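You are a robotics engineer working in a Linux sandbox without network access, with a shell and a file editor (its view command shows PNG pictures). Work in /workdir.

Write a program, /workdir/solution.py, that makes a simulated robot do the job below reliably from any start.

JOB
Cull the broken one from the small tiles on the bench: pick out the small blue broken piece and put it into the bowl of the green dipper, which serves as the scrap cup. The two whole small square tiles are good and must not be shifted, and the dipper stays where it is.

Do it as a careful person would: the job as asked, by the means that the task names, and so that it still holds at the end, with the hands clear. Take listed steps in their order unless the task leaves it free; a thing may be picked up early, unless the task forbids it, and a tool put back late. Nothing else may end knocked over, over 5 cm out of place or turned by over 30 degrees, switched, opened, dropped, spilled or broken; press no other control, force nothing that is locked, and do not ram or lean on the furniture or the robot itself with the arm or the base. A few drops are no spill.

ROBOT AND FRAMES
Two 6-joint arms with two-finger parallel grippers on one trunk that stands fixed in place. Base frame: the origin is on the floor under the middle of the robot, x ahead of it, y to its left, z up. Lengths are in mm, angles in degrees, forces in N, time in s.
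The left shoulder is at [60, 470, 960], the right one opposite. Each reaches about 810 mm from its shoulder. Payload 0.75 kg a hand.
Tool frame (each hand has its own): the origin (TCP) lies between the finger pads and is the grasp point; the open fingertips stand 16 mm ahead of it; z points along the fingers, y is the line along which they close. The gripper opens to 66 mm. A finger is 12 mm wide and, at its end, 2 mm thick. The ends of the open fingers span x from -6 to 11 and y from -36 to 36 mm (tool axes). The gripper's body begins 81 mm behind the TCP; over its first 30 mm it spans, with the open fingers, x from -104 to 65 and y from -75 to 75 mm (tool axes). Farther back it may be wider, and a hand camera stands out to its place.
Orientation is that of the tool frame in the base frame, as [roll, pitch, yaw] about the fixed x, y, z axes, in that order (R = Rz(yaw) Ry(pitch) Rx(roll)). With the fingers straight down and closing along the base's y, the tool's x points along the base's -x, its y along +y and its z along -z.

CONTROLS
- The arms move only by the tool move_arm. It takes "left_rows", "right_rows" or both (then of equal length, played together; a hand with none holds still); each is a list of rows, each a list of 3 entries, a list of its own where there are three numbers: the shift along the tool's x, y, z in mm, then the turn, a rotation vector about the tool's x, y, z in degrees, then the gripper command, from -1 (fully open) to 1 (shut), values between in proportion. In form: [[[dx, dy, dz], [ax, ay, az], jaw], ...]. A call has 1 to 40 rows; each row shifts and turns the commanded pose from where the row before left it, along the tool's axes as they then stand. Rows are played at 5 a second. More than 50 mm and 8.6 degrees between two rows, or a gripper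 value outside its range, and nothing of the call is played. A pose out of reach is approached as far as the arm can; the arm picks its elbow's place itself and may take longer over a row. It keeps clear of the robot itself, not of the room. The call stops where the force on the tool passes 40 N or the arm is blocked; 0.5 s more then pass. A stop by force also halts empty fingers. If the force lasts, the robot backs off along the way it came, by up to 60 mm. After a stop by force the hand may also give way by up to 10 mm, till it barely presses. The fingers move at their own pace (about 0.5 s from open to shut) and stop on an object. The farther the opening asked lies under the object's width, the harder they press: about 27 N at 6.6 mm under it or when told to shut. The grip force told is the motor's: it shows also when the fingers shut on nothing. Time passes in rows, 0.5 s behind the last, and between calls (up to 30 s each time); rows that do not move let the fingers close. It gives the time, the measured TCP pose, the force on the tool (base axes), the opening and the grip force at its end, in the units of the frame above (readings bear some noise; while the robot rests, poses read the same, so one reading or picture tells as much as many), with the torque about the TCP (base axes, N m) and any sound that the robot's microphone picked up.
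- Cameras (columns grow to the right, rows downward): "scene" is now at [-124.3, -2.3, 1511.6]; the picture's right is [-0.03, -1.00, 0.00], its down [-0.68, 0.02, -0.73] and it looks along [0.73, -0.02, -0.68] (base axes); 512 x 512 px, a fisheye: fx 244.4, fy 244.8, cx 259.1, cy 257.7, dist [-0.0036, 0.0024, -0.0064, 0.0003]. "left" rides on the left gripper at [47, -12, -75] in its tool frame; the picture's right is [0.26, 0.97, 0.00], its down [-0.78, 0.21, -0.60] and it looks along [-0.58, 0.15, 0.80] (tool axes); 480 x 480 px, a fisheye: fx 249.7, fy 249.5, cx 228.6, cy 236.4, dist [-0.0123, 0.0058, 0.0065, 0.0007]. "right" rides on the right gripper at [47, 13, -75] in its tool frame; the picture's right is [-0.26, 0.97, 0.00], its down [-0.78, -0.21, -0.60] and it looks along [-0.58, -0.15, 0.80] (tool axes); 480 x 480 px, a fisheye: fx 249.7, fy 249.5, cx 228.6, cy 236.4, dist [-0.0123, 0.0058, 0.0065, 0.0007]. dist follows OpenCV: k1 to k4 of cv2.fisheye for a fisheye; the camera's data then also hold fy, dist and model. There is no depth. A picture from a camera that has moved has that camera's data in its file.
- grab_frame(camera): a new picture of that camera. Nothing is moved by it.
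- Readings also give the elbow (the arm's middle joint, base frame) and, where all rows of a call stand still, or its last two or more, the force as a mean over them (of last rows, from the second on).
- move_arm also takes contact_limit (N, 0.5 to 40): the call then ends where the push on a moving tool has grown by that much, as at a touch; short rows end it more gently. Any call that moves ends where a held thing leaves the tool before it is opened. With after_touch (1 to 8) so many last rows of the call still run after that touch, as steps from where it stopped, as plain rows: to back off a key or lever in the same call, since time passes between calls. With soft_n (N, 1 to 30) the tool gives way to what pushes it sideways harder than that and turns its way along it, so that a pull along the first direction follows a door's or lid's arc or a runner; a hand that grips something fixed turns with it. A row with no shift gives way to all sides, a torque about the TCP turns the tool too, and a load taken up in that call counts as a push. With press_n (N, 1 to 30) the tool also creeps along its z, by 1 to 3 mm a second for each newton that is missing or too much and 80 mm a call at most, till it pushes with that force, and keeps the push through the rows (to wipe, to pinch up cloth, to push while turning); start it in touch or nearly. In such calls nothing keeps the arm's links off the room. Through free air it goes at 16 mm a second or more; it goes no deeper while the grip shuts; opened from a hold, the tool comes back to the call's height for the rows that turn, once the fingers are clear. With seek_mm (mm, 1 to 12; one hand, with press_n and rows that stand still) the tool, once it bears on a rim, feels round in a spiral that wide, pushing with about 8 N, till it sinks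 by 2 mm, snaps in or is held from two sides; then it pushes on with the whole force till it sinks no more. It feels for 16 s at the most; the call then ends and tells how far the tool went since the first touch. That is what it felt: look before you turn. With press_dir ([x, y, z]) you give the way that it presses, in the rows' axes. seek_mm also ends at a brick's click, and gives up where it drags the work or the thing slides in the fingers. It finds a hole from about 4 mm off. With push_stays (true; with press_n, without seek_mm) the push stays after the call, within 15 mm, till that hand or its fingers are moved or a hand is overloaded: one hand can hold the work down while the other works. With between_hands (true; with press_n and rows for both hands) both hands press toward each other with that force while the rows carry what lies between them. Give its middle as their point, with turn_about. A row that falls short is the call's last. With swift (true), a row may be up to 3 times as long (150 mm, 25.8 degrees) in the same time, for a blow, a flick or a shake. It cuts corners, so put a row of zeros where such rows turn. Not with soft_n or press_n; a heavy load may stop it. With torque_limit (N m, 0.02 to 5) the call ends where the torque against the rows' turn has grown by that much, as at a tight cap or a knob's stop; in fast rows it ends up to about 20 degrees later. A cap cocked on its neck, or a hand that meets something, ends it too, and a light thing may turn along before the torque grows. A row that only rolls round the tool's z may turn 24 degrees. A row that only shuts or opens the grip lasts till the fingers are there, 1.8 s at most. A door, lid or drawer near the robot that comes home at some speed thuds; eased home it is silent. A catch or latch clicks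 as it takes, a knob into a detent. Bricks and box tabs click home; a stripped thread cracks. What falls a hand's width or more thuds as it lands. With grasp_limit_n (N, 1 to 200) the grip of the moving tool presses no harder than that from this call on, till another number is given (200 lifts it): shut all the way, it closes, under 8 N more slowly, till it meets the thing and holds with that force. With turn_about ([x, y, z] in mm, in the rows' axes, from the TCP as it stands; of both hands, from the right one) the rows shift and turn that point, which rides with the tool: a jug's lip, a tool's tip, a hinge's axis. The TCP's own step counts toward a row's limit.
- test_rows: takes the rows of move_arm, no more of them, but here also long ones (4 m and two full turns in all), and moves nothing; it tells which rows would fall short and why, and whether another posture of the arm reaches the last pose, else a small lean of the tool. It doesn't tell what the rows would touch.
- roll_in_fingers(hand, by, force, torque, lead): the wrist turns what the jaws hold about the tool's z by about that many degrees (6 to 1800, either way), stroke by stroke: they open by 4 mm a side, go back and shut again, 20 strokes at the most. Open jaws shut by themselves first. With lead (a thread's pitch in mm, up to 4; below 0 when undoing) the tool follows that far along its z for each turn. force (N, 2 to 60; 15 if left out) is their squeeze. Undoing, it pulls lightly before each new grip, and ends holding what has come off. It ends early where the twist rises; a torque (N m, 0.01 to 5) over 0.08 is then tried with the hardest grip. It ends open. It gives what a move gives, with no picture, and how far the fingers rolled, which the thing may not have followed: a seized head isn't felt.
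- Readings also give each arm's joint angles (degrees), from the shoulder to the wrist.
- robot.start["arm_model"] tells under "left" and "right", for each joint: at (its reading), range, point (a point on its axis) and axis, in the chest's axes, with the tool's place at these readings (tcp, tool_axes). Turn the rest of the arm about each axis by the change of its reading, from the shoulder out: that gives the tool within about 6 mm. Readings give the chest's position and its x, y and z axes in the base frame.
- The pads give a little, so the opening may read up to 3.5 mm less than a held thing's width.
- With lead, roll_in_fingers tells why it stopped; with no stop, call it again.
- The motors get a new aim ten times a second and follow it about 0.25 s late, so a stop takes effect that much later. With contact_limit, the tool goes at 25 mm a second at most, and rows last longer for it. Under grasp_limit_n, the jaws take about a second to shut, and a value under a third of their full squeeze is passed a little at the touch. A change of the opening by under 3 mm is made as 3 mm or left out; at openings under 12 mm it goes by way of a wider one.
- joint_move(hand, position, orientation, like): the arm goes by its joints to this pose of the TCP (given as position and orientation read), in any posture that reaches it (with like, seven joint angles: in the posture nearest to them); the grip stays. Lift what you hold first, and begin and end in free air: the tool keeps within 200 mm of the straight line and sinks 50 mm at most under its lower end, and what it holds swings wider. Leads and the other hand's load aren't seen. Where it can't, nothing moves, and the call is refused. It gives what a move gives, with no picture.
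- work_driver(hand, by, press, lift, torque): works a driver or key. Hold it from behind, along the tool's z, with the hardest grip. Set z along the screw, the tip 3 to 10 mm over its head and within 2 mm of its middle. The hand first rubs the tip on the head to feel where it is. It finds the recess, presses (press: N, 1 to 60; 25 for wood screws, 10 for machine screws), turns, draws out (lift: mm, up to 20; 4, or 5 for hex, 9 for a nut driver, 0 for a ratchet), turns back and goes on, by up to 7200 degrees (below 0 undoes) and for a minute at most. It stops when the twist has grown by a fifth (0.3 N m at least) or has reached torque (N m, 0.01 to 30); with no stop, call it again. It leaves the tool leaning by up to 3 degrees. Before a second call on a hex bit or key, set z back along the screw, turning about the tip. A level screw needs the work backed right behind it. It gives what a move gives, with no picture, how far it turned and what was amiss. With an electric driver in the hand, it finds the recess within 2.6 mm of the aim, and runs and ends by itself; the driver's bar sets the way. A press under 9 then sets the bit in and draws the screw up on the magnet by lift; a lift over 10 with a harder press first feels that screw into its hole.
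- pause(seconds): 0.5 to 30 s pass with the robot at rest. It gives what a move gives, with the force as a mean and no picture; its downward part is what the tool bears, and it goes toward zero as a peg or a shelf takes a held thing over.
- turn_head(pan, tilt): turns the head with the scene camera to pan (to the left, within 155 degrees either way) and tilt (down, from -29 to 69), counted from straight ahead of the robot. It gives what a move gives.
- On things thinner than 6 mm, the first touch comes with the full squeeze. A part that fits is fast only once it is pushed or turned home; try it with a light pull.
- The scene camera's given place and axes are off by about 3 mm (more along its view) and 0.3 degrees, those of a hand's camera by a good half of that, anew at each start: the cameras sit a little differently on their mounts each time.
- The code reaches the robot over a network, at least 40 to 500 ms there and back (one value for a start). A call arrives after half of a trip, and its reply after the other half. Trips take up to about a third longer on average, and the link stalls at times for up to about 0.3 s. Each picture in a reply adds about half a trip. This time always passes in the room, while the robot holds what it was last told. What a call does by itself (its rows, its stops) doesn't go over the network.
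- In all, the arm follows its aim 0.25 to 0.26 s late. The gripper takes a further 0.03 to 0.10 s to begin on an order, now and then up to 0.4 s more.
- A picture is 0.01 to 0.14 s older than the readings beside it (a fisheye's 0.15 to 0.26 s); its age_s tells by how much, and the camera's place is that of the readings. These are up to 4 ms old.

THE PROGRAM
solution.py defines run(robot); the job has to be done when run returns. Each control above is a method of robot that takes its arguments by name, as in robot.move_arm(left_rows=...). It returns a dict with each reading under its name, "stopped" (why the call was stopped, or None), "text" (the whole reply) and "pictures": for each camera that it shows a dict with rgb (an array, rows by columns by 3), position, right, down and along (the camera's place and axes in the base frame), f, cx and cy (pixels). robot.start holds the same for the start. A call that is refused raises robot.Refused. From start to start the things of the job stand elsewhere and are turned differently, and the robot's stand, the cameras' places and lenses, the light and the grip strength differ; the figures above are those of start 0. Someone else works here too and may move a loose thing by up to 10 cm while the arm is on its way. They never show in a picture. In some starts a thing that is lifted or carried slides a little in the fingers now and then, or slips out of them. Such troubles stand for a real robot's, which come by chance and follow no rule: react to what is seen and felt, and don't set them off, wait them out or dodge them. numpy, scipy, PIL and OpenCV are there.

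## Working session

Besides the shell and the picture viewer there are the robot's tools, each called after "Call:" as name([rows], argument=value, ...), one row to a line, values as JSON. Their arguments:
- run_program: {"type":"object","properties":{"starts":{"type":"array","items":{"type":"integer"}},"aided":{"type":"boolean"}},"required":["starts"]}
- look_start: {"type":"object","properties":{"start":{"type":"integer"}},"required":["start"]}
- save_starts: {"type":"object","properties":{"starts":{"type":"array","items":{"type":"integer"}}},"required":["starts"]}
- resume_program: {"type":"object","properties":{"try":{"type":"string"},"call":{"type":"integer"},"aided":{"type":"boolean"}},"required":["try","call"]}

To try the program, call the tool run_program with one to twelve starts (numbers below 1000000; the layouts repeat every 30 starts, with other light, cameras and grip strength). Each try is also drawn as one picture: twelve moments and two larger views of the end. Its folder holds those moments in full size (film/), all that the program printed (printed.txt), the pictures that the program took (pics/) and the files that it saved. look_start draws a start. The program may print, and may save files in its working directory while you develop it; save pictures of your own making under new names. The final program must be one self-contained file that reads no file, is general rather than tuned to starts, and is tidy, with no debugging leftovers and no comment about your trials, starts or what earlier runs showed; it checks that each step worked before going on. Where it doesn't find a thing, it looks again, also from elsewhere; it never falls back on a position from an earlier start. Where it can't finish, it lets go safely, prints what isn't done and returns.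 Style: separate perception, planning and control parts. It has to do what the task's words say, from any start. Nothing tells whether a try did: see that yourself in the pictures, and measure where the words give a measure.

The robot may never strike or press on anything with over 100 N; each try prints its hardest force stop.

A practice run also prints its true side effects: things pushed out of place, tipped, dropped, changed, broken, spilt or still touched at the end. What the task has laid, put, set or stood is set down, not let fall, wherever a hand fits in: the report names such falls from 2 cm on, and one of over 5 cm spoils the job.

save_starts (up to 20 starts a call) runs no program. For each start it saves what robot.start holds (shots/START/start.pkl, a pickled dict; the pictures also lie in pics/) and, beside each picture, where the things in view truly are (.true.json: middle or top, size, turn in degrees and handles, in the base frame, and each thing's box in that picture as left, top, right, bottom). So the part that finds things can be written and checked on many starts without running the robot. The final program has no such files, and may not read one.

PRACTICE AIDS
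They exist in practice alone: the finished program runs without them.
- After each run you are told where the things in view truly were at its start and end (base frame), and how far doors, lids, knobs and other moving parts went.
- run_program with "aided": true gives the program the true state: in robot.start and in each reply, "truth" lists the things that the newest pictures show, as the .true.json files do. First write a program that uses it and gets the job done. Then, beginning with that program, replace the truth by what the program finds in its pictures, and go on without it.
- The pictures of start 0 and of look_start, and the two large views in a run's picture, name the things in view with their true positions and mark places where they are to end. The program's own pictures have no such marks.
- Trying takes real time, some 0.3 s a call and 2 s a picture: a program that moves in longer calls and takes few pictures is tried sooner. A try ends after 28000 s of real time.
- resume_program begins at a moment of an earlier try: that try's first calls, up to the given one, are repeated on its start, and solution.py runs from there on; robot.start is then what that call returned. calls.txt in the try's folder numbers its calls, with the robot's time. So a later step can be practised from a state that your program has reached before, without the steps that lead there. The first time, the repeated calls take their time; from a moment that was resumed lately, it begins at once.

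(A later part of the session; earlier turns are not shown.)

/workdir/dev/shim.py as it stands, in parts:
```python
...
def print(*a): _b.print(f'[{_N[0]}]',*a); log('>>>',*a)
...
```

View /workdir/v2.png

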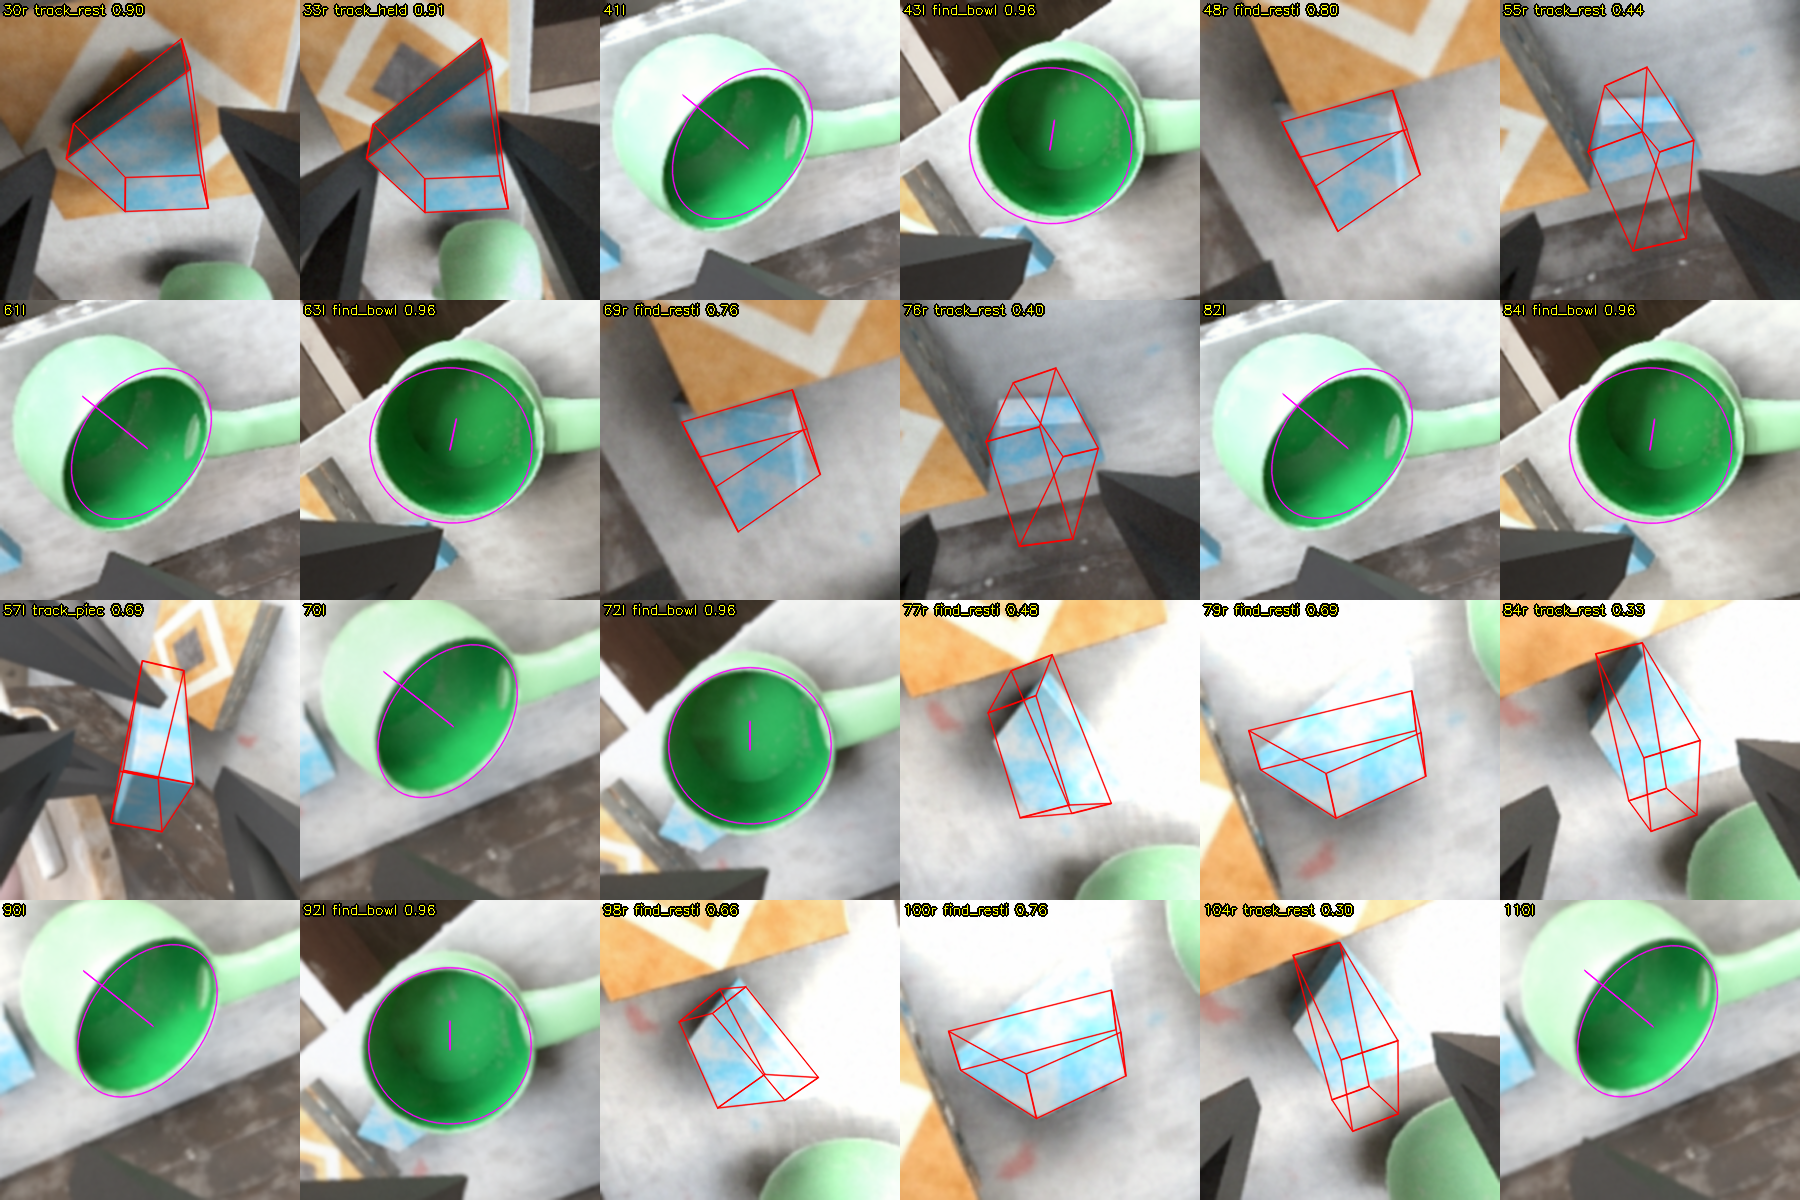

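View /workdir/v.png

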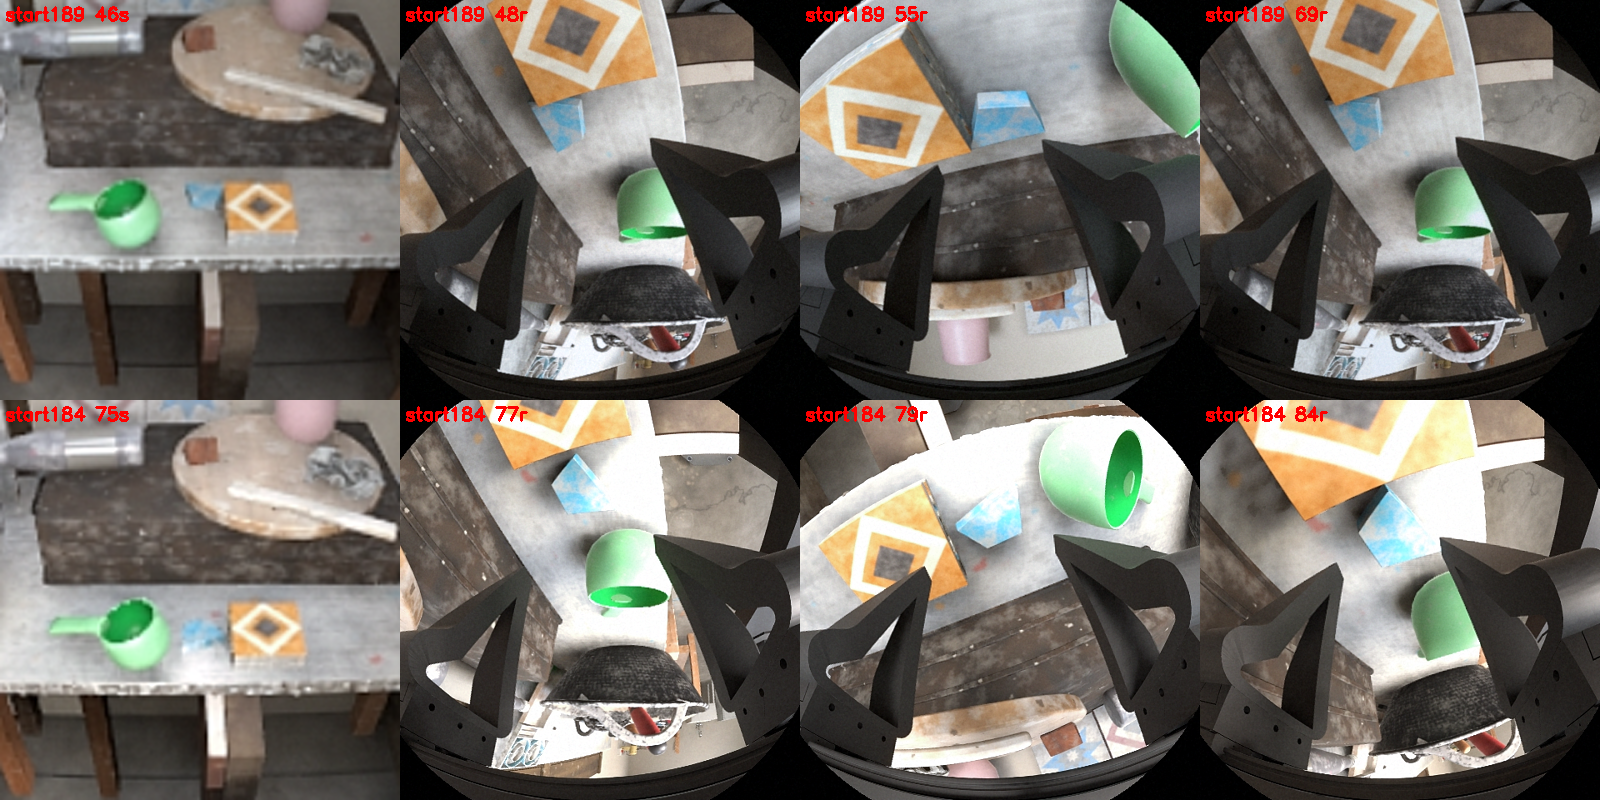

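```bash
cd /workdir/dev; awk '/INJECT/{p=1} p' ../runs/015_start187/dev.txt | head -75 | cut -c1-170; echo; grep -h track_held ../runs/01[034]*/dev.txt | python3 -c "
import sys,re,numpy as np
for l in sys.stdin:
    a=re.findall(r'\[([-\d\.,\s]+)\]',l)
    if len(a)>=3:
        d=np.array(a[1].split(','),float); r=np.array(a[2].split(),float)
        if np.linalg.norm(d)>3.5 or np.linalg.norm(r)>5: print(l.rstrip())
"
```

```text
>>> INJECT C
 73 t=133.6 left n=3 [454.9, -29.4, 1003.9] F [-2.3, 3.9, 0.7] w 62.7 0.0 q [43 32 69 44 43 32]   
 74 t=135.4 left n=3 [454.9, -29.6, 1003.8] F [-3.0, 3.7, 1.8] w 0.0 25.6 q [43 32 69 44 43 32]   
 75 t=142.9 left n=22 [448.2, 35.2, 1016.5] F [-18.9, 25.1, -9.6] w 0.0 24.7 q [ 52  40  40 -12  86   7]   
>>> Setback: the piece slipped out of the left hand.
 76 t=144.6 left n=3 [449.0, 33.6, 1017.5] F [-5.6, 7.1, -0.5] w 52.3 0.0 q [ 52  40  40 -12  85   7]   
 77 t=149.0 left n=18 [283.2, 267.2, 1137.6] F [7.7, -9.7, 6.5] w 52.3 0.0 q [ 42  -9  85   0 104  42]   
      green 0.472
   [79s] spot_bowl [483.  34. 920.]
 80 t=155.2 right n=18 [386.3, 57.1, 1035.5] F [-13.8, -23.7, -9.0] w 65.8 0.1 q [60 36 46 -5 68 10]   
 82 t=158.5 right n=11 [498.2, -39.7, 1021.6] F [-4.1, -4.1, -9.1] w 65.8 0.1 q [43 35 49  4 68 -8]   
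        tilt 31 to -164
   [83r] find_bowl q=0.96 (array([452.8,  33. , 919.7]), array([-30.2,  -1.1,  -0.3])) [  8.3 -30.    0. ]
      blue 0
      blue 0
 84 t=168.2 right n=17 [283.2, -267.5, 1136.5] F [9.5, 10.2, 7.2] w 65.8 0.1 q [ 42  -9  86   0 104  42]   
      peak 0.115
   [86s] spot_piece [410. -68. 891.]
 87 t=174.9 right n=21 [395.8, -85.4, 983.0] F [1.6, 2.3, 5.3] w 65.8 0.0 q [ 49  20  78   0  66 -42]   
   [88r] find_resting_piece q=0.94 (array([433.6, -82.7, 856.3]), array([ 23.6, -14.7, -34.7])) 
 89 t=184.2 right n=30 [404.8, -73.5, 959.1] F [2.4, 2.5, 6.6] w 65.8 0.1 q [ 54  28  70 -14  72  86]   
 90 t=185.5 right n=3 [404.3, -74.1, 955.6] F [-1.6, -1.9, 3.7] w 59.8 0.1 q [ 54  28  71 -14  72  86]   
 91 t=187.7 right n=7 [413.3, -73.9, 919.0] F [-0.9, -0.3, 4.4] w 59.8 0.0 q [ 53  31  74 -14  66  87]   
 92 t=189.0 right n=3 [414.4, -75.0, 917.9] F [-1.7, -2.7, 3.4] w 59.8 0.1 q [ 53  31  74 -14  66  87]   
   [93r] track_resting_piece q=0.93 (array([432.2, -87.4, 856.7]), array([-1.5, -4.7,  0.3])) [-4.1  0.8 -0.4]
      gap 45 miss [-0.5  1.2 -0.4]
 94 t=191.7 right n=5 [418.0, -80.6, 894.1] F [-13.1, -17.7, -1.6] w 59.8 0.0 q [ 53  35  71 -16  70  87]   
 95 t=193.1 right n=3 [419.4, -78.3, 896.3] F [-12.7, -16.2, -1.9] w 59.8 0.0 q [ 53  36  70 -16  70  87]   
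 96 t=194.4 right n=3 [419.1, -76.3, 896.8] F [1.8, 2.1, 3.7] w 59.8 0.2 q [ 53  36  70 -16  70  87]   
   [97r] track_resting_piece q=0.95 (array([432.5, -87.6, 856.8]), array([ 0.3, -0.2,  0.1])) [ 1.9  1.8 -0.6]
      gap 25 miss [1.6 1.6 1.6]
 98 t=196.9 right n=4 [423.0, -76.5, 892.0] F [-2.4, -3.3, 3.3] w 59.8 0.0 q [ 53  36  70 -16  68  87]   
 99 t=198.2 right n=3 [423.2, -79.0, 886.2] F [1.4, 2.5, 5.6] w 59.8 0.1 q [ 53  36  71 -16  68  87]   
   [100r] track_resting_piece q=0.93 (array([432.5, -87.7, 857.1]), array([-0. , -0.1,  0.3])) [-0.3  0.   0.1]
      gap 12 miss [-0.1  0.4  0.5]
 101 t=200.9 right n=3 [424.1, -80.1, 880.0] F [-0.2, 1.0, 5.6] w 59.8 0.1 q [ 52  37  72 -16  67  87]   
 102 t=202.3 right n=3 [425.0, -81.0, 873.5] F [-6.2, -7.7, 3.1] w 59.8 0.0 q [ 52  37  72 -16  67  87]   
   [103r] track_resting_piece q=0.93 (array([432.4, -87.6, 857.4]), array([-0.1,  0.1,  0.3])) [ 0.4 -0.2  0. ]
      gap 0 miss [ 0.9 -0.8  1.2]
 104 t=204.6 right n=3 [425.4, -81.0, 873.4] F [-6.5, -6.6, 3.5] w 42.6 33.3 q [ 52  37  72 -16  67  87]   
 105 t=206.5 right n=6 [416.0, -84.7, 922.8] F [0.5, -0.2, -9.3] w 42.6 33.2 q [ 53  35  67 -16  77  85]   
   [106r] track_held_piece q=0.94 (array([423.2, -94.1, 907. ]), array([ 0. , -1.9, -0.3])) [-2.1  0.8  1.6]
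 107 t=216.0 right n=34 [446.8, -64.9, 1017.5] F [-11.7, -5.7, -0.8] w 42.6 33.2 q [ 30  26  78  59  64 -97]   
 108 t=217.7 right n=5 [449.5, -64.1, 1005.2] F [-1.1, -0.6, 3.8] w 42.6 32.9 q [  30   27   79   60   63 -100]   
   [109r] track_held_piece q=0.96 (array([452.5, -46.9, 999.8]), array([ 0.1, -1.3, -0. ])) [ 1.4 -0.4 -0.8]
 110 t=223.1 left n=19 [453.6, 8.1, 1103.0] F [-18.4, 15.6, -8.4] w 52.3 0.0 q [39 31 49 38 69 35]   
   [111l] track_piece q=1.00 (array([448.8, -50.5, 999. ]), array([-3.7, -3.6, -0.8])) [-1.   5.  -0.2]
 112 t=225.6 left n=3 [453.7, 7.7, 1103.4] F [-14.5, 12.3, -6.1] w 52.3 0.0 q [39 31 49 38 69 35]   
 113 t=228.1 left n=9 [454.5, 6.6, 1036.5] F [20.2, -14.4, 4.1] w 52.3 0.0 q [39 31 62 42 61 27]   
 114 t=229.9 left n=5 [451.8, 8.6, 1048.1] F [19.2, -14.0, 1.0] w 52.3 0.0 q [39 30 62 42 61 27]   
 115 t=231.2 left n=3 [450.1, 10.0, 1052.7] F [20.9, -16.7, 4.6] w 52.3 0.1 q [39 29 62 42 61 27]   
   [116l] track_piece q=0.91 (array([451.2, -49.3, 999.3]), array([2.4, 1.2, 0.3])) [-1.8 -0.9  0. ]
      gap 60 miss [ 3.5 -0.6  0.8]
 117 t=234.1 left n=6 [451.1, -6.1, 1051.8] F [-18.8, 17.4, -6.5] w 52.3 0.0 q [40 31 60 42 60 27]   
 118 t=235.9 left n=5 [453.9, -10.0, 1032.4] F [-19.0, 15.6, -4.4] w 52.3 0.1 q [40 33 60 41 59 27]   
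   [119l] track_piece q=0.91 (array([451. , -49.6, 998.4]), array([-0.3, -0.2, -0.9])) [-0.7  0.2 -0.4]
      gap 30 miss [ 1.8 -1.5 -1.4]
 120 t=239.1 left n=6 [454.9, -35.0, 1011.2] F [-10.0, 9.8, 0.7] w 52.3 0.0 q [41 39 56 47 59 26]   
 121 t=240.5 left n=3 [454.9, -35.5, 1011.5] F [8.6, -6.8, 5.2] w 52.3 0.1 q [41 39 56 47 58 26]   
 122 t=241.8 left n=3 [453.0, -34.6, 1005.9] F [12.4, -10.8, 4.7] w 52.3 0.0 q [41 39 56 48 58 26]   
 123 t=243.2 left n=3 [453.7, -33.8, 1005.4] F [5.7, -5.9, 0.2] w 52.3 0.1 q [41 39 56 48 58 26]   
   [124l] track_piece q=1.00 (array([454. , -48.4, 996. ]), array([ 3. ,  1.1, -2.4])) [ 2.8 -1.6  4.2]
      gap 0 miss [1.6 3.3 3.4]
 125 t=245.3 left n=3 [458.7, -31.6, 999.4] F [24.0, -19.8, 1.4] w 52.3 0.1 q [42 38 58 42 55 31]   
 126 t=246.9 left n=4 [455.4, -32.5, 1009.7] F [23.1, -18.4, 2.5] w 52.3 0.1 q [42 36 58 42 55 32]   
   [127l] track_piece q=0.92 (array([453.9, -47.6, 995.4]), array([-0.1,  0.8, -0.6])) [ 1.8 -0.2  1.1]
      gap 0 miss [-0.4  0.4 -0.3]
 128 t=249.9 left n=3 [455.1, -32.2, 1009.9] F [11.4, -9.8, 0.0] w 17.2 33.5 q [42 36 58 41 55 32]   
 129 t=251.4 right n=3 [450.1, -64.2, 1000.1] F [-3.3, -2.2, 0.6] w 65.8 0.1 q [  30   28   79   61   63 -100]   
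 130 t=253.9 right n=9 [463.7, -128.6, 1029.1] F [16.0, 8.8, -2.8] w 65.8 0.1 q [  22   24   80   59   72 -100]   
 131 t=259.7 right n=25 [281.2, -268.1, 1132.1] F [3.4, 1.7, -6.3] w 65.8 0.0 q [ 42  -9  86   0 104  42]   
 132 t=266.2 left n=21 [422.4, 31.8, 1006.1] F [-17.4, 25.9, -9.1] w 17.2 33.1 q [ 56  39  44 -16  88  18]   
   [133l] track_held_piece q=0.94 (array([423.3,  33.5, 988.3]), array([-4. ,  0.4,  2.7])) [2.5 2.6 1.8]
        tilt 31 to -165
   [133l] find_bowl q=0.71 (array([445.8,  34.6, 921. ]), array([-7. ,  1.6,  1.3])) [-0.5  0.3 -0.2]

   [77l] track_held_piece q=0.89 (array([531.4,  90.7, 969.4]), array([-1.8,  0. ,  4.2])) [-1.8 -1.9  0.1]
   [32r] track_held_piece q=0.73 (array([ 542.9, -123.4,  928.4]), array([-0.8,  2.5, -3.3])) [ 2.2  2.3 -0.5]
   [35r] track_held_piece q=0.68 (array([565. , -19.7, 988.1]), array([ -5.3, -19.9,  -2.1])) [-69.1   4.2 -23.5]
   [45r] track_held_piece q=0.77 (array([ 549. ,  -36.7, 1003. ]), array([9.1, 7.7, 0. ])) [ 56.  -47.5   2.6]
   [48r] track_held_piece q=0.59 (array([ 566. ,  -30. , 1002.3]), array([ -6. , -28.7,   6.8])) [-36.    5.4 -11.3]
   [58r] track_held_piece q=0.90 (array([546.7, -23.9, 998.4]), array([ 21.9,  21.9, -20.5])) [ 18.5 -19.4  -0.8]
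   [62r] track_held_piece q=0.50 (array([561.2, -19. , 991.4]), array([ -9.1, -16.3,  -0. ])) [ 2.9  1.8 -0.5]
   [57l] track_held_piece q=0.91 (array([428.2,  76.2, 971.9]), array([-0.9, -5.2, -5.5])) [-1.6 -2.1  0.4]
   [42r] track_held_piece q=0.81 (array([ 498.8, -127.1,  951.8]), array([ 2.1,  3.2, -3.5])) [3.5 1.9 0.5]
   [68l] track_held_piece q=1.00 (array([460.3,  36. , 966.7]), array([ 2.1,  1.7, -7.3])) [ 0.3  0.2 -0.2]
   [37r] track_held_piece q=0.70 (array([457.3, -25.9, 997.2]), array([-3.7, -7.4,  2.4])) [ 1.2  0.4 -0.9]
   [78r] track_held_piece q=0.86 (array([ 510.9,    3.4, 1003.9]), array([ 5.9,  2.7, -4.1])) [-1.3  1.6  0.9]
   [80r] track_held_piece q=0.58 (array([456.8, -32.9, 994.1]), array([ -4.9, -16.2,   0.5])) [ 4.6  1.  -0.4]
   [57l] track_held_piece q=0.85 (array([447.4,  34.1, 981.6]), array([-5.5,  0. ,  5.9])) [-0.7 -1.8 -0.1]
   [41r] track_held_piece q=0.94 (array([ 492.1, -132.4,  947. ]), array([ 3.6,  1.7, -3.2])) [-0.1  1.2  0.4]
   [61l] track_held_piece q=0.93 (array([471.4,  86.1, 992.5]), array([-2.2,  1.7,  3.8])) [-1.3 -1.3 -0.1]
   [67l] track_held_piece q=0.90 (array([501.5,  88.7, 919.5]), array([ 0.5,  0.8, -3.6])) [-1.6  0.2  0.4]
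   [50r] track_held_piece q=0.96 (array([ 517. ,  -68.5, 1022. ]), array([-7.7, -7.9, 10.4])) [ 46.5 -43.3  -0.5]
   [31r] track_held_piece q=0.81 (array([ 442. , -177.6,  941.4]), array([ 1.1,  2.9, -3.4])) [ 2.4  2.3 -1.8]
   [31r] track_held_piece q=0.87 (array([ 500. , -173.1,  942.1]), array([ 1.9,  2.3, -2.9])) [2.8 2.1 0.1]
   [62l] track_held_piece q=0.84 (array([481.8,  56.4, 982.6]), array([1.6, 0.4, 9.8])) [ 3.6  9.6 -0.4]
   [66l] track_held_piece q=0.88 (array([532.1, 108.3, 998.5]), array([-0.2, -0.8,  5.3])) [-1.5 -0.8 -1. ]
   [78l] track_held_piece q=0.88 (array([553.9, 104.4, 912.5]), array([ 0.7, -0.3, -7.9])) [ 1.1 -1.7  0.1]
   [59l] track_held_piece q=0.94 (array([506.1,  90.8, 971.6]), array([-1.8,  1.1,  2.9])) [ 0.5 -0.2  0.5]
   [53l] track_held_piece q=0.84 (array([444.5, 111. , 975.5]), array([ 0.3,  4.1, -0.2])) [-1.6 -0.4  0.3]
   [56l] track_held_piece q=0.88 (array([453.5, 110.6, 956.2]), array([ -0. ,  -1.1, -13. ])) [-2.8  1.2 -0.6]
   [53l] track_held_piece q=0.89 (array([456.3,  63.4, 984.2]), array([0.1, 1.8, 4. ])) [-2.8 -0.2 -0.5]
   [103l] track_held_piece q=0.94 (array([410.5,  -5.1, 966.9]), array([-3. ,  2.1,  4.6])) [-1.  -4.3  0.3]
   [62l] track_held_piece q=0.92 (array([498.9,  37.4, 972.2]), array([-3.8,  0.7,  3. ])) [-1.1 -1.  -0. ]
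   [56l] track_held_piece q=0.97 (array([501.6,  68.5, 969.2]), array([ 1.3, -3.3, -1.4])) [-1.  -3.6 -0. ]
   [78l] track_held_piece q=0.97 (array([550.7,  32.1, 924.2]), array([ 3.8, -0.9, -3. ])) [0.4 1.9 0.2]
   [39r] track_held_piece q=0.89 (array([ 495.4, -130. ,  932.4]), array([ 1.7,  3.3, -2. ])) [2.  2.9 1.8]
   [35r] track_held_piece q=0.96 (array([ 536.3, -133.4,  947. ]), array([ 1.1,  2.6, -2.7])) [ 0.2  0.7 -0.6]
   [88l] track_held_piece q=0.91 (array([526.7,  65.3, 974.9]), array([-1.2,  2.5,  2.6])) [-1.7 -0.7  1.1]
```

View /workdir/runs/015_start187/fits.png

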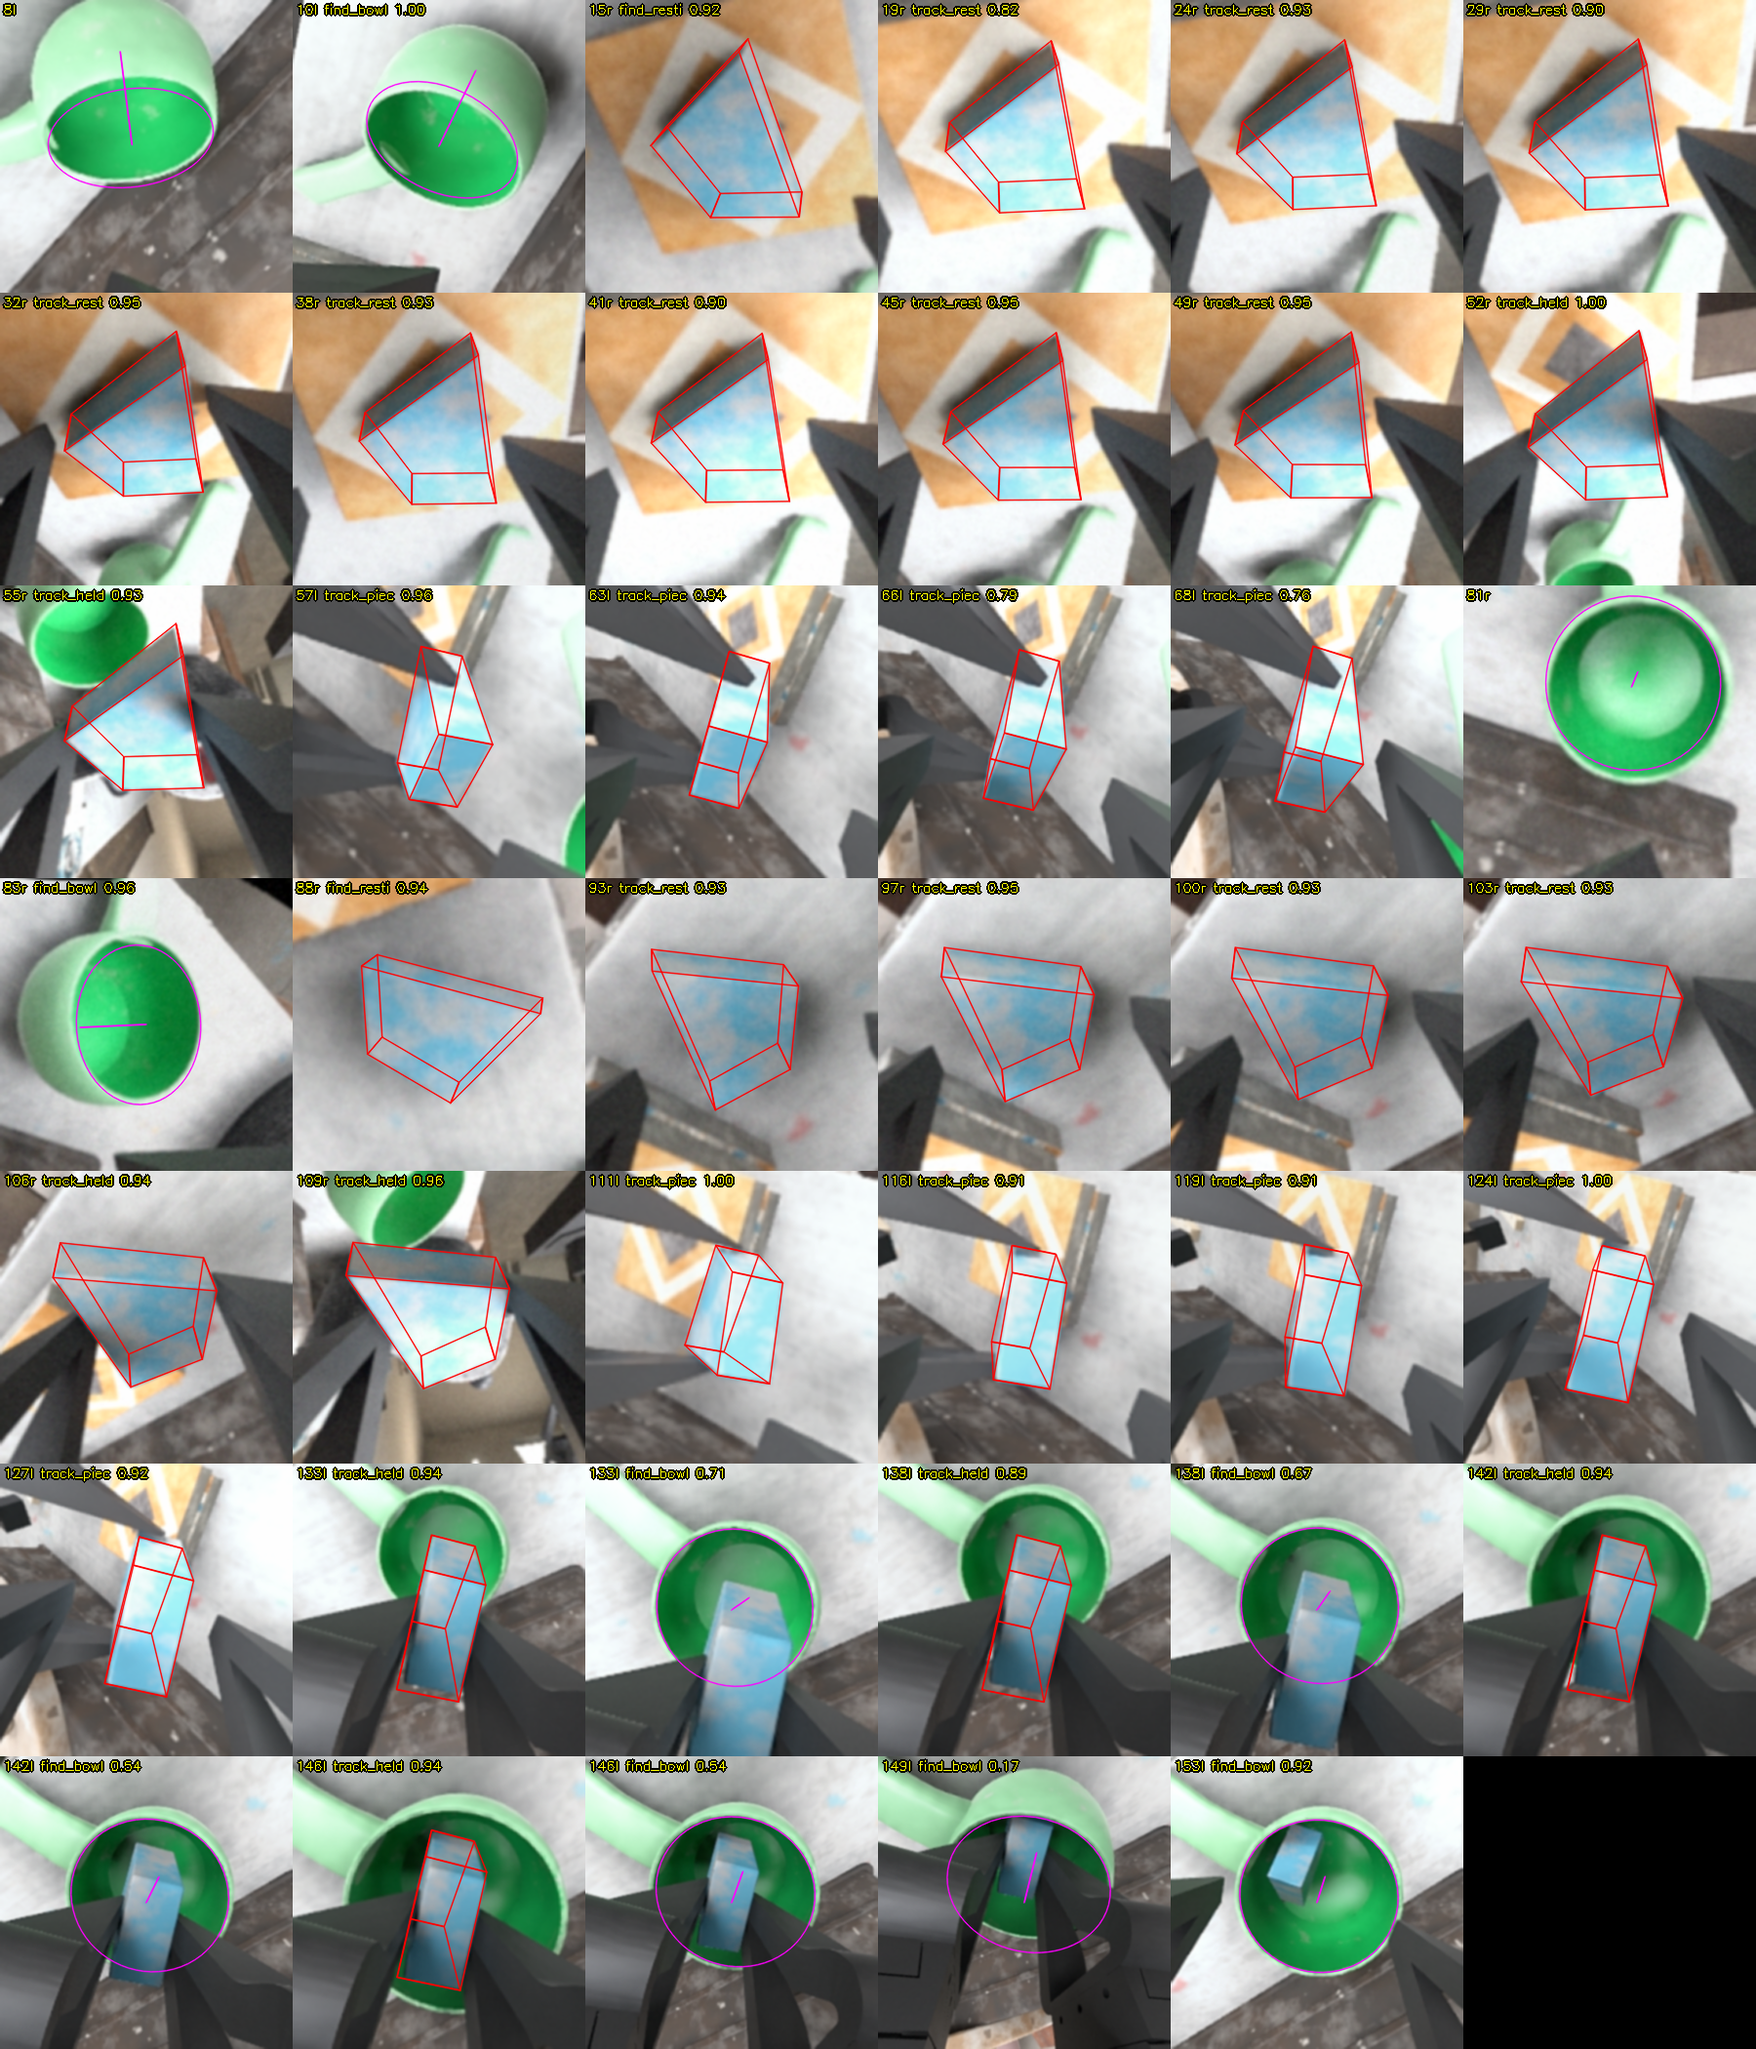

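```bash
cd /workdir/dev; sed -n 14,70p ../runs/015_start187/dev.txt | cut -c1-170; echo ...; tail -42 ../runs/015_start187/dev.txt | cut -c1-170; grep -l '\[35r\] track_held_piece q=0.68\|\[50r\] track_held_piece q=0.96 (array(\[ 517' ../runs/01*/dev.txt
```

```text
 14 t=37.5 right n=21 [438.5, -188.6, 981.6] F [1.6, 1.1, 7.6] w 66.0 0.1 q [ 37  13  90   0  62 -54]   
   [15r] find_resting_piece q=0.92 (array([ 452.5, -179.3,  888.9]), array([-3.5, -3.3, -2.1])) 
 16 t=41.7 right n=3 [438.0, -188.5, 979.4] F [-2.5, -1.7, 0.8] w 60.1 0.1 q [ 36  13  90   0  62 -54]   
 17 t=43.8 right n=7 [454.8, -202.7, 946.7] F [-16.8, -7.4, -3.6] w 60.1 0.0 q [ 28  20  86  15  67 -74]   
 18 t=45.2 right n=3 [457.4, -200.7, 949.7] F [-16.6, -7.5, -3.2] w 60.1 0.0 q [ 28  20  85  15  68 -74]   
   [19r] track_resting_piece q=0.82 (array([ 451.1, -178.3,  889.5]), array([-1.4,  1.1,  0.6])) [-1.2 -2.7  0.2]
      gap 45 miss [ 2.6 -2.4  0.2]
 20 t=48.2 right n=5 [458.8, -193.1, 934.9] F [3.7, 0.8, 6.0] w 60.1 0.1 q [ 29  22  85  15  65 -74]   
 21 t=49.6 right n=3 [454.9, -194.3, 927.5] F [5.8, 2.6, 5.2] w 60.1 0.1 q [ 29  22  87  16  64 -74]   
 22 t=50.9 right n=3 [454.6, -194.1, 927.3] F [0.2, -0.1, 1.0] w 60.1 0.0 q [ 29  22  87  16  64 -74]   
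 23 t=52.3 right n=3 [454.4, -194.5, 927.1] F [-1.9, -1.5, -2.5] w 60.1 0.1 q [ 29  22  87  15  64 -74]   
   [24r] track_resting_piece q=0.93 (array([ 451.3, -178.6,  890. ]), array([ 0.1, -0.3,  0.5])) [-0.4  0.3 -0.1]
      gap 25 miss [2.7 1.  4. ]
 25 t=55.0 right n=4 [455.2, -190.9, 927.7] F [-7.5, -5.6, 1.3] w 60.1 0.1 q [ 30  22  87  15  63 -73]   
 26 t=56.5 right n=4 [456.7, -189.4, 924.4] F [-6.7, -5.1, 6.7] w 60.1 0.1 q [ 30  22  87  15  63 -73]   
 27 t=57.9 right n=3 [457.0, -189.7, 924.1] F [-18.4, -11.2, 6.8] w 60.1 0.0 q [ 30  22  87  15  63 -73]   
 28 t=59.2 right n=3 [457.2, -189.7, 924.0] F [-13.6, -6.2, 12.5] w 60.1 0.1 q [ 30  23  86  15  63 -73]   
   [29r] track_resting_piece q=0.90 (array([ 451.6, -178.4,  889.7]), array([ 0.3,  0.2, -0.3])) [ 0.1 -0.5  0.1]
      gap 12 miss [-0.9 -2.1 -5. ]
 30 t=61.7 right n=4 [459.9, -187.9, 923.1] F [-5.3, -3.7, 21.3] w 60.1 0.1 q [ 30  23  86  15  62 -74]   
 31 t=63.2 right n=4 [456.4, -187.9, 900.9] F [5.1, 0.9, 14.5] w 59.8 0.1 q [ 30  25  88  16  60 -74]   
   [32r] track_resting_piece q=0.95 (array([ 452.5, -178.4,  890.2]), array([ 0.9, -0. ,  0.5])) [-0.1  0.9  1.1]
      gap 0 miss [3.7 1.  6.3]
 33 t=66.1 right n=6 [448.3, -199.5, 910.5] F [-0.3, 1.6, -10.0] w 60.1 0.1 q [ 29  24  87  15  66 -74]   
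 34 t=67.9 right n=5 [457.3, -197.3, 931.6] F [2.4, 0.5, -8.0] w 60.1 0.1 q [ 30  22  86  13  64 -73]   
 35 t=69.2 right n=3 [457.9, -192.7, 934.9] F [13.1, 6.1, -3.1] w 60.1 0.0 q [ 30  21  86  13  63 -73]   
 36 t=70.5 right n=3 [457.4, -192.3, 935.3] F [9.2, 5.7, -2.7] w 60.1 0.0 q [ 30  21  86  13  63 -74]   
 37 t=71.9 right n=3 [457.2, -192.1, 935.8] F [7.0, 4.3, -1.4] w 60.1 0.1 q [ 30  21  86  13  63 -74]   
   [38r] track_resting_piece q=0.93 (array([ 448.4, -180.8,  889.4]), array([-4.1, -2.4, -0.8])) [-0.  -0.8 -0.9]
      gap 25 miss [-2.8 -6.4 -3.3]
 39 t=74.4 right n=3 [451.0, -195.5, 926.6] F [16.1, 10.7, 0.2] w 60.1 0.0 q [ 30  21  88  14  62 -74]   
 40 t=75.7 right n=3 [451.5, -196.1, 930.9] F [17.7, 9.9, -1.0] w 60.1 0.1 q [ 30  20  89  14  62 -74]   
   [41r] track_resting_piece q=0.90 (array([ 448.4, -180.7,  889.9]), array([-0.1,  0.1,  0.5])) [-0.2 -0.2  0.1]
      gap 25 miss [ 1.5 -0.2  0.5]
 42 t=78.4 right n=4 [453.1, -192.2, 930.1] F [8.6, 4.3, 2.9] w 60.1 0.2 q [ 30  20  89  14  60 -74]   
 43 t=80.0 right n=4 [452.2, -192.2, 926.8] F [-4.6, -2.5, 1.4] w 60.1 0.0 q [ 30  20  90  14  60 -74]   
 44 t=81.3 right n=3 [451.6, -192.3, 918.4] F [-3.2, -2.1, 3.2] w 60.1 0.0 q [ 30  21  90  14  60 -74]   
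   [45r] track_resting_piece q=0.95 (array([ 448.4, -180.7,  889.9]), array([0.1, 0. , 0. ])) [0.2 0.2 0. ]
      gap 12 miss [ 1.1 -0.1  0.7]
 46 t=83.8 right n=3 [452.7, -190.4, 912.7] F [1.6, -0.3, 5.4] w 60.1 0.1 q [ 31  22  90  14  59 -74]   
 47 t=85.2 right n=3 [453.6, -189.6, 909.7] F [1.1, 0.2, 5.8] w 60.1 0.0 q [ 31  22  90  14  58 -74]   
 48 t=86.5 right n=3 [453.3, -189.0, 907.7] F [1.9, 0.2, 6.2] w 60.1 0.1 q [ 31  22  90  14  58 -74]   
   [49r] track_resting_piece q=0.95 (array([ 448.3, -180.8,  889.9]), array([-0.1, -0.1,  0. ])) [-0.1  0.3  0.1]
      gap 0 miss [ 0.9 -1.   0.1]
 50 t=89.0 right n=3 [453.3, -188.4, 907.0] F [1.4, 0.7, 8.2] w 42.9 32.5 q [ 31  22  90  14  58 -74]   
 51 t=90.9 right n=6 [440.8, -190.5, 958.0] F [3.0, 1.4, -9.6] w 42.9 33.1 q [ 31  19  85  13  69 -71]   
   [52r] track_held_piece q=1.00 (array([ 437.8, -180. ,  939.6]), array([ 1.5,  2.6, -1.4])) [ 1.3  2.9 -0.1]
 53 t=96.2 right n=17 [457.4, -61.0, 1022.2] F [-1.8, -1.8, 3.9] w 42.9 33.0 q [ 32  24  80  55  56 -80]   
 54 t=98.0 right n=5 [456.0, -59.7, 1002.4] F [1.4, 0.1, 5.4] w 42.9 32.9 q [ 32  25  82  57  54 -83]   
   [55r] track_held_piece q=0.93 (array([453.6, -43.5, 996.3]), array([-0.9, -4.2,  0.8])) [-2.1  0.8  1.7]
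 56 t=103.4 left n=19 [436.7, 17.6, 1095.4] F [-14.6, 14.7, -6.2] w 66.0 0.0 q [42 18 73 36 48 37]   
   [57l] track_piece q=0.96 (array([451. , -45.3, 994.2]), array([-2.6, -1.8, -2.1])) [-1.3  5.5 -0.6]
 58 t=106.2 left n=3 [436.7, 16.4, 1095.4] F [-13.8, 13.8, -7.2] w 52.0 0.0 q [42 18 73 36 48 37]   
 59 t=108.8 left n=9 [443.6, 14.5, 1051.2] F [3.1, -2.9, 6.9] w 52.0 0.0 q [40 22 77 46 45 29]   
 60 t=110.3 left n=4 [444.1, 18.3, 1041.2] F [-4.4, 2.9, 1.1] w 52.0 0.0 q [40 22 78 46 45 29]   
 61 t=111.6 left n=3 [443.6, 19.0, 1040.1] F [-4.3, 2.5, -0.3] w 52.0 0.0 q [40 22 78 46 46 29]   
 62 t=113.0 left n=3 [443.3, 19.0, 1039.9] F [-1.7, 0.5, 0.3] w 52.0 0.1 q [40 22 78 46 46 29]   
...
        tilt 31 to -165
   [133l] find_bowl q=0.71 (array([445.8,  34.6, 921. ]), array([-7. ,  1.6,  1.3])) [-0.5  0.3 -0.2]
      plan 25.9 10.9 [ 40.  18.  74. -13.] [18. 52.]
 134 t=269.9 left n=4 [423.8, 28.1, 995.9] F [-18.1, 28.5, -10.5] w 17.2 32.9 q [ 56  40  43 -17  88  11]   
 135 t=271.6 left n=5 [427.0, 24.7, 983.1] F [5.2, -9.0, 6.8] w 17.2 32.7 q [ 56  41  45 -18  84  11]   
 136 t=273.0 left n=3 [428.0, 26.9, 981.5] F [-2.0, 2.6, 2.2] w 17.2 32.3 q [ 56  41  46 -18  84  12]   
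 137 t=274.4 left n=3 [428.1, 28.0, 979.2] F [4.2, -8.5, 7.4] w 17.2 33.0 q [ 56  41  46 -18  84  12]   
   [138l] track_held_piece q=0.89 (array([429.7,  30.8, 961.5]), array([-0. , -0.1,  0.1])) [-0.   0.2 -0. ]
        tilt 31 to -166
   [138l] find_bowl q=0.67 (array([446.4,  35.6, 920. ]), array([ 0.5,  1. , -1. ])) [-0.7  0.2 -0.4]
      plan 25.8 10.9 [ 40.  18.  74. -13.] [17. 52.]
      gap 70 miss [ 0.3 -1.2 -0.5]
 139 t=277.7 left n=6 [435.9, 29.3, 956.5] F [3.1, -6.2, 6.9] w 17.2 32.7 q [ 56  41  49 -18  80  12]   
 140 t=279.0 left n=3 [436.7, 30.9, 953.0] F [0.8, -1.7, 4.9] w 17.2 33.5 q [ 55  41  50 -18  80  12]   
 141 t=280.3 left n=3 [436.1, 32.4, 950.8] F [-15.5, 22.8, -5.8] w 17.2 33.0 q [ 55  42  50 -18  80  12]   
   [142l] track_held_piece q=0.94 (array([437.5,  35.3, 933.2]), array([ 0.2,  0.1, -0.3])) [ 0.1 -0.   0.1]
        tilt 31 to -165
   [142l] find_bowl q=0.54 (array([447.1,  36.1, 919.7]), array([ 0.7,  0.5, -0.3])) [-0.4  0.2 -0.2]
      plan 25.4 11.0 [ 37.  18.  75. -13.] [18. 51.]
      gap 45 miss [ 3.3 -0.2  3.7]
 143 t=283.2 left n=5 [443.5, 29.3, 934.9] F [-1.1, -1.0, 3.6] w 17.2 33.2 q [ 55  43  50 -18  78  12]   
 144 t=284.6 left n=3 [444.1, 31.2, 929.0] F [-11.2, 16.4, -1.1] w 17.2 32.4 q [ 55  43  50 -18  77  12]   
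 145 t=285.9 left n=3 [443.8, 32.1, 928.6] F [-7.1, 9.6, -1.8] w 17.2 33.5 q [ 55  43  50 -18  78  12]   
   [146l] track_held_piece q=0.94 (array([444.3,  35.8, 910.8]), array([-0.9,  0.5, -0.1])) [-2.1 -2.7 -1.4]
        tilt 31 to -165
   [146l] find_bowl q=0.54 (array([447.9,  36.4, 918.9]), array([ 0.8,  0.4, -0.8])) [ 0.  -0.2 -0. ]
      plan 26.9 9.8 [ 37.  18.  75. -13.] [16. 49.]
      gap 20 miss [ 1.2 -1.5 -0.3]
 147 t=288.9 left n=5 [450.9, 31.6, 916.1] F [1.9, -4.6, 4.9] w 17.2 33.5 q [ 54  45  51 -18  76  12]   
 148 t=290.2 left n=3 [450.5, 33.9, 908.5] F [-11.0, 14.5, -1.0] w 17.2 33.1 q [ 54  45  52 -18  75  13]   
        tilt 31 to -164
   [149l] find_bowl q=0.17 (array([454.7,  29.7, 924.4]), array([ 6.8, -6.7,  5.5])) [0.1 0.1 0.1]
 150 t=292.2 left n=3 [450.7, 34.2, 908.0] F [3.1, -6.3, 5.2] w 25.2 0.3 q [ 54  45  52 -18  75  13]   
 151 t=294.8 left n=9 [431.2, 33.4, 958.7] F [-2.8, 4.3, -10.0] w 25.2 0.0 q [ 56  44  44 -18  87  11]   
 152 t=296.3 left n=3 [431.5, 32.6, 959.9] F [12.8, -17.1, 0.1] w 66.0 0.0 q [ 56  44  44 -18  87  11]   
        tilt 29 to -165
   [153l] find_bowl q=0.92 (array([450.5,  37. , 919.8]), array([2.6, 0.6, 0.9])) [-0.9  2.2 -0.2]
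      blue 475
 154 t=301.3 left n=19 [282.6, 268.5, 1137.4] F [10.3, -11.3, 10.4] w 66.0 0.3 q [ 42  -9  86   0 104  41]   
      peak 0.173
   [156s] spot_piece [454.  34. 891.]
>>> The broken piece lies in the dipper's bowl.
../runs/010_start63/dev.txt
../runs/010_start87/dev.txt
```

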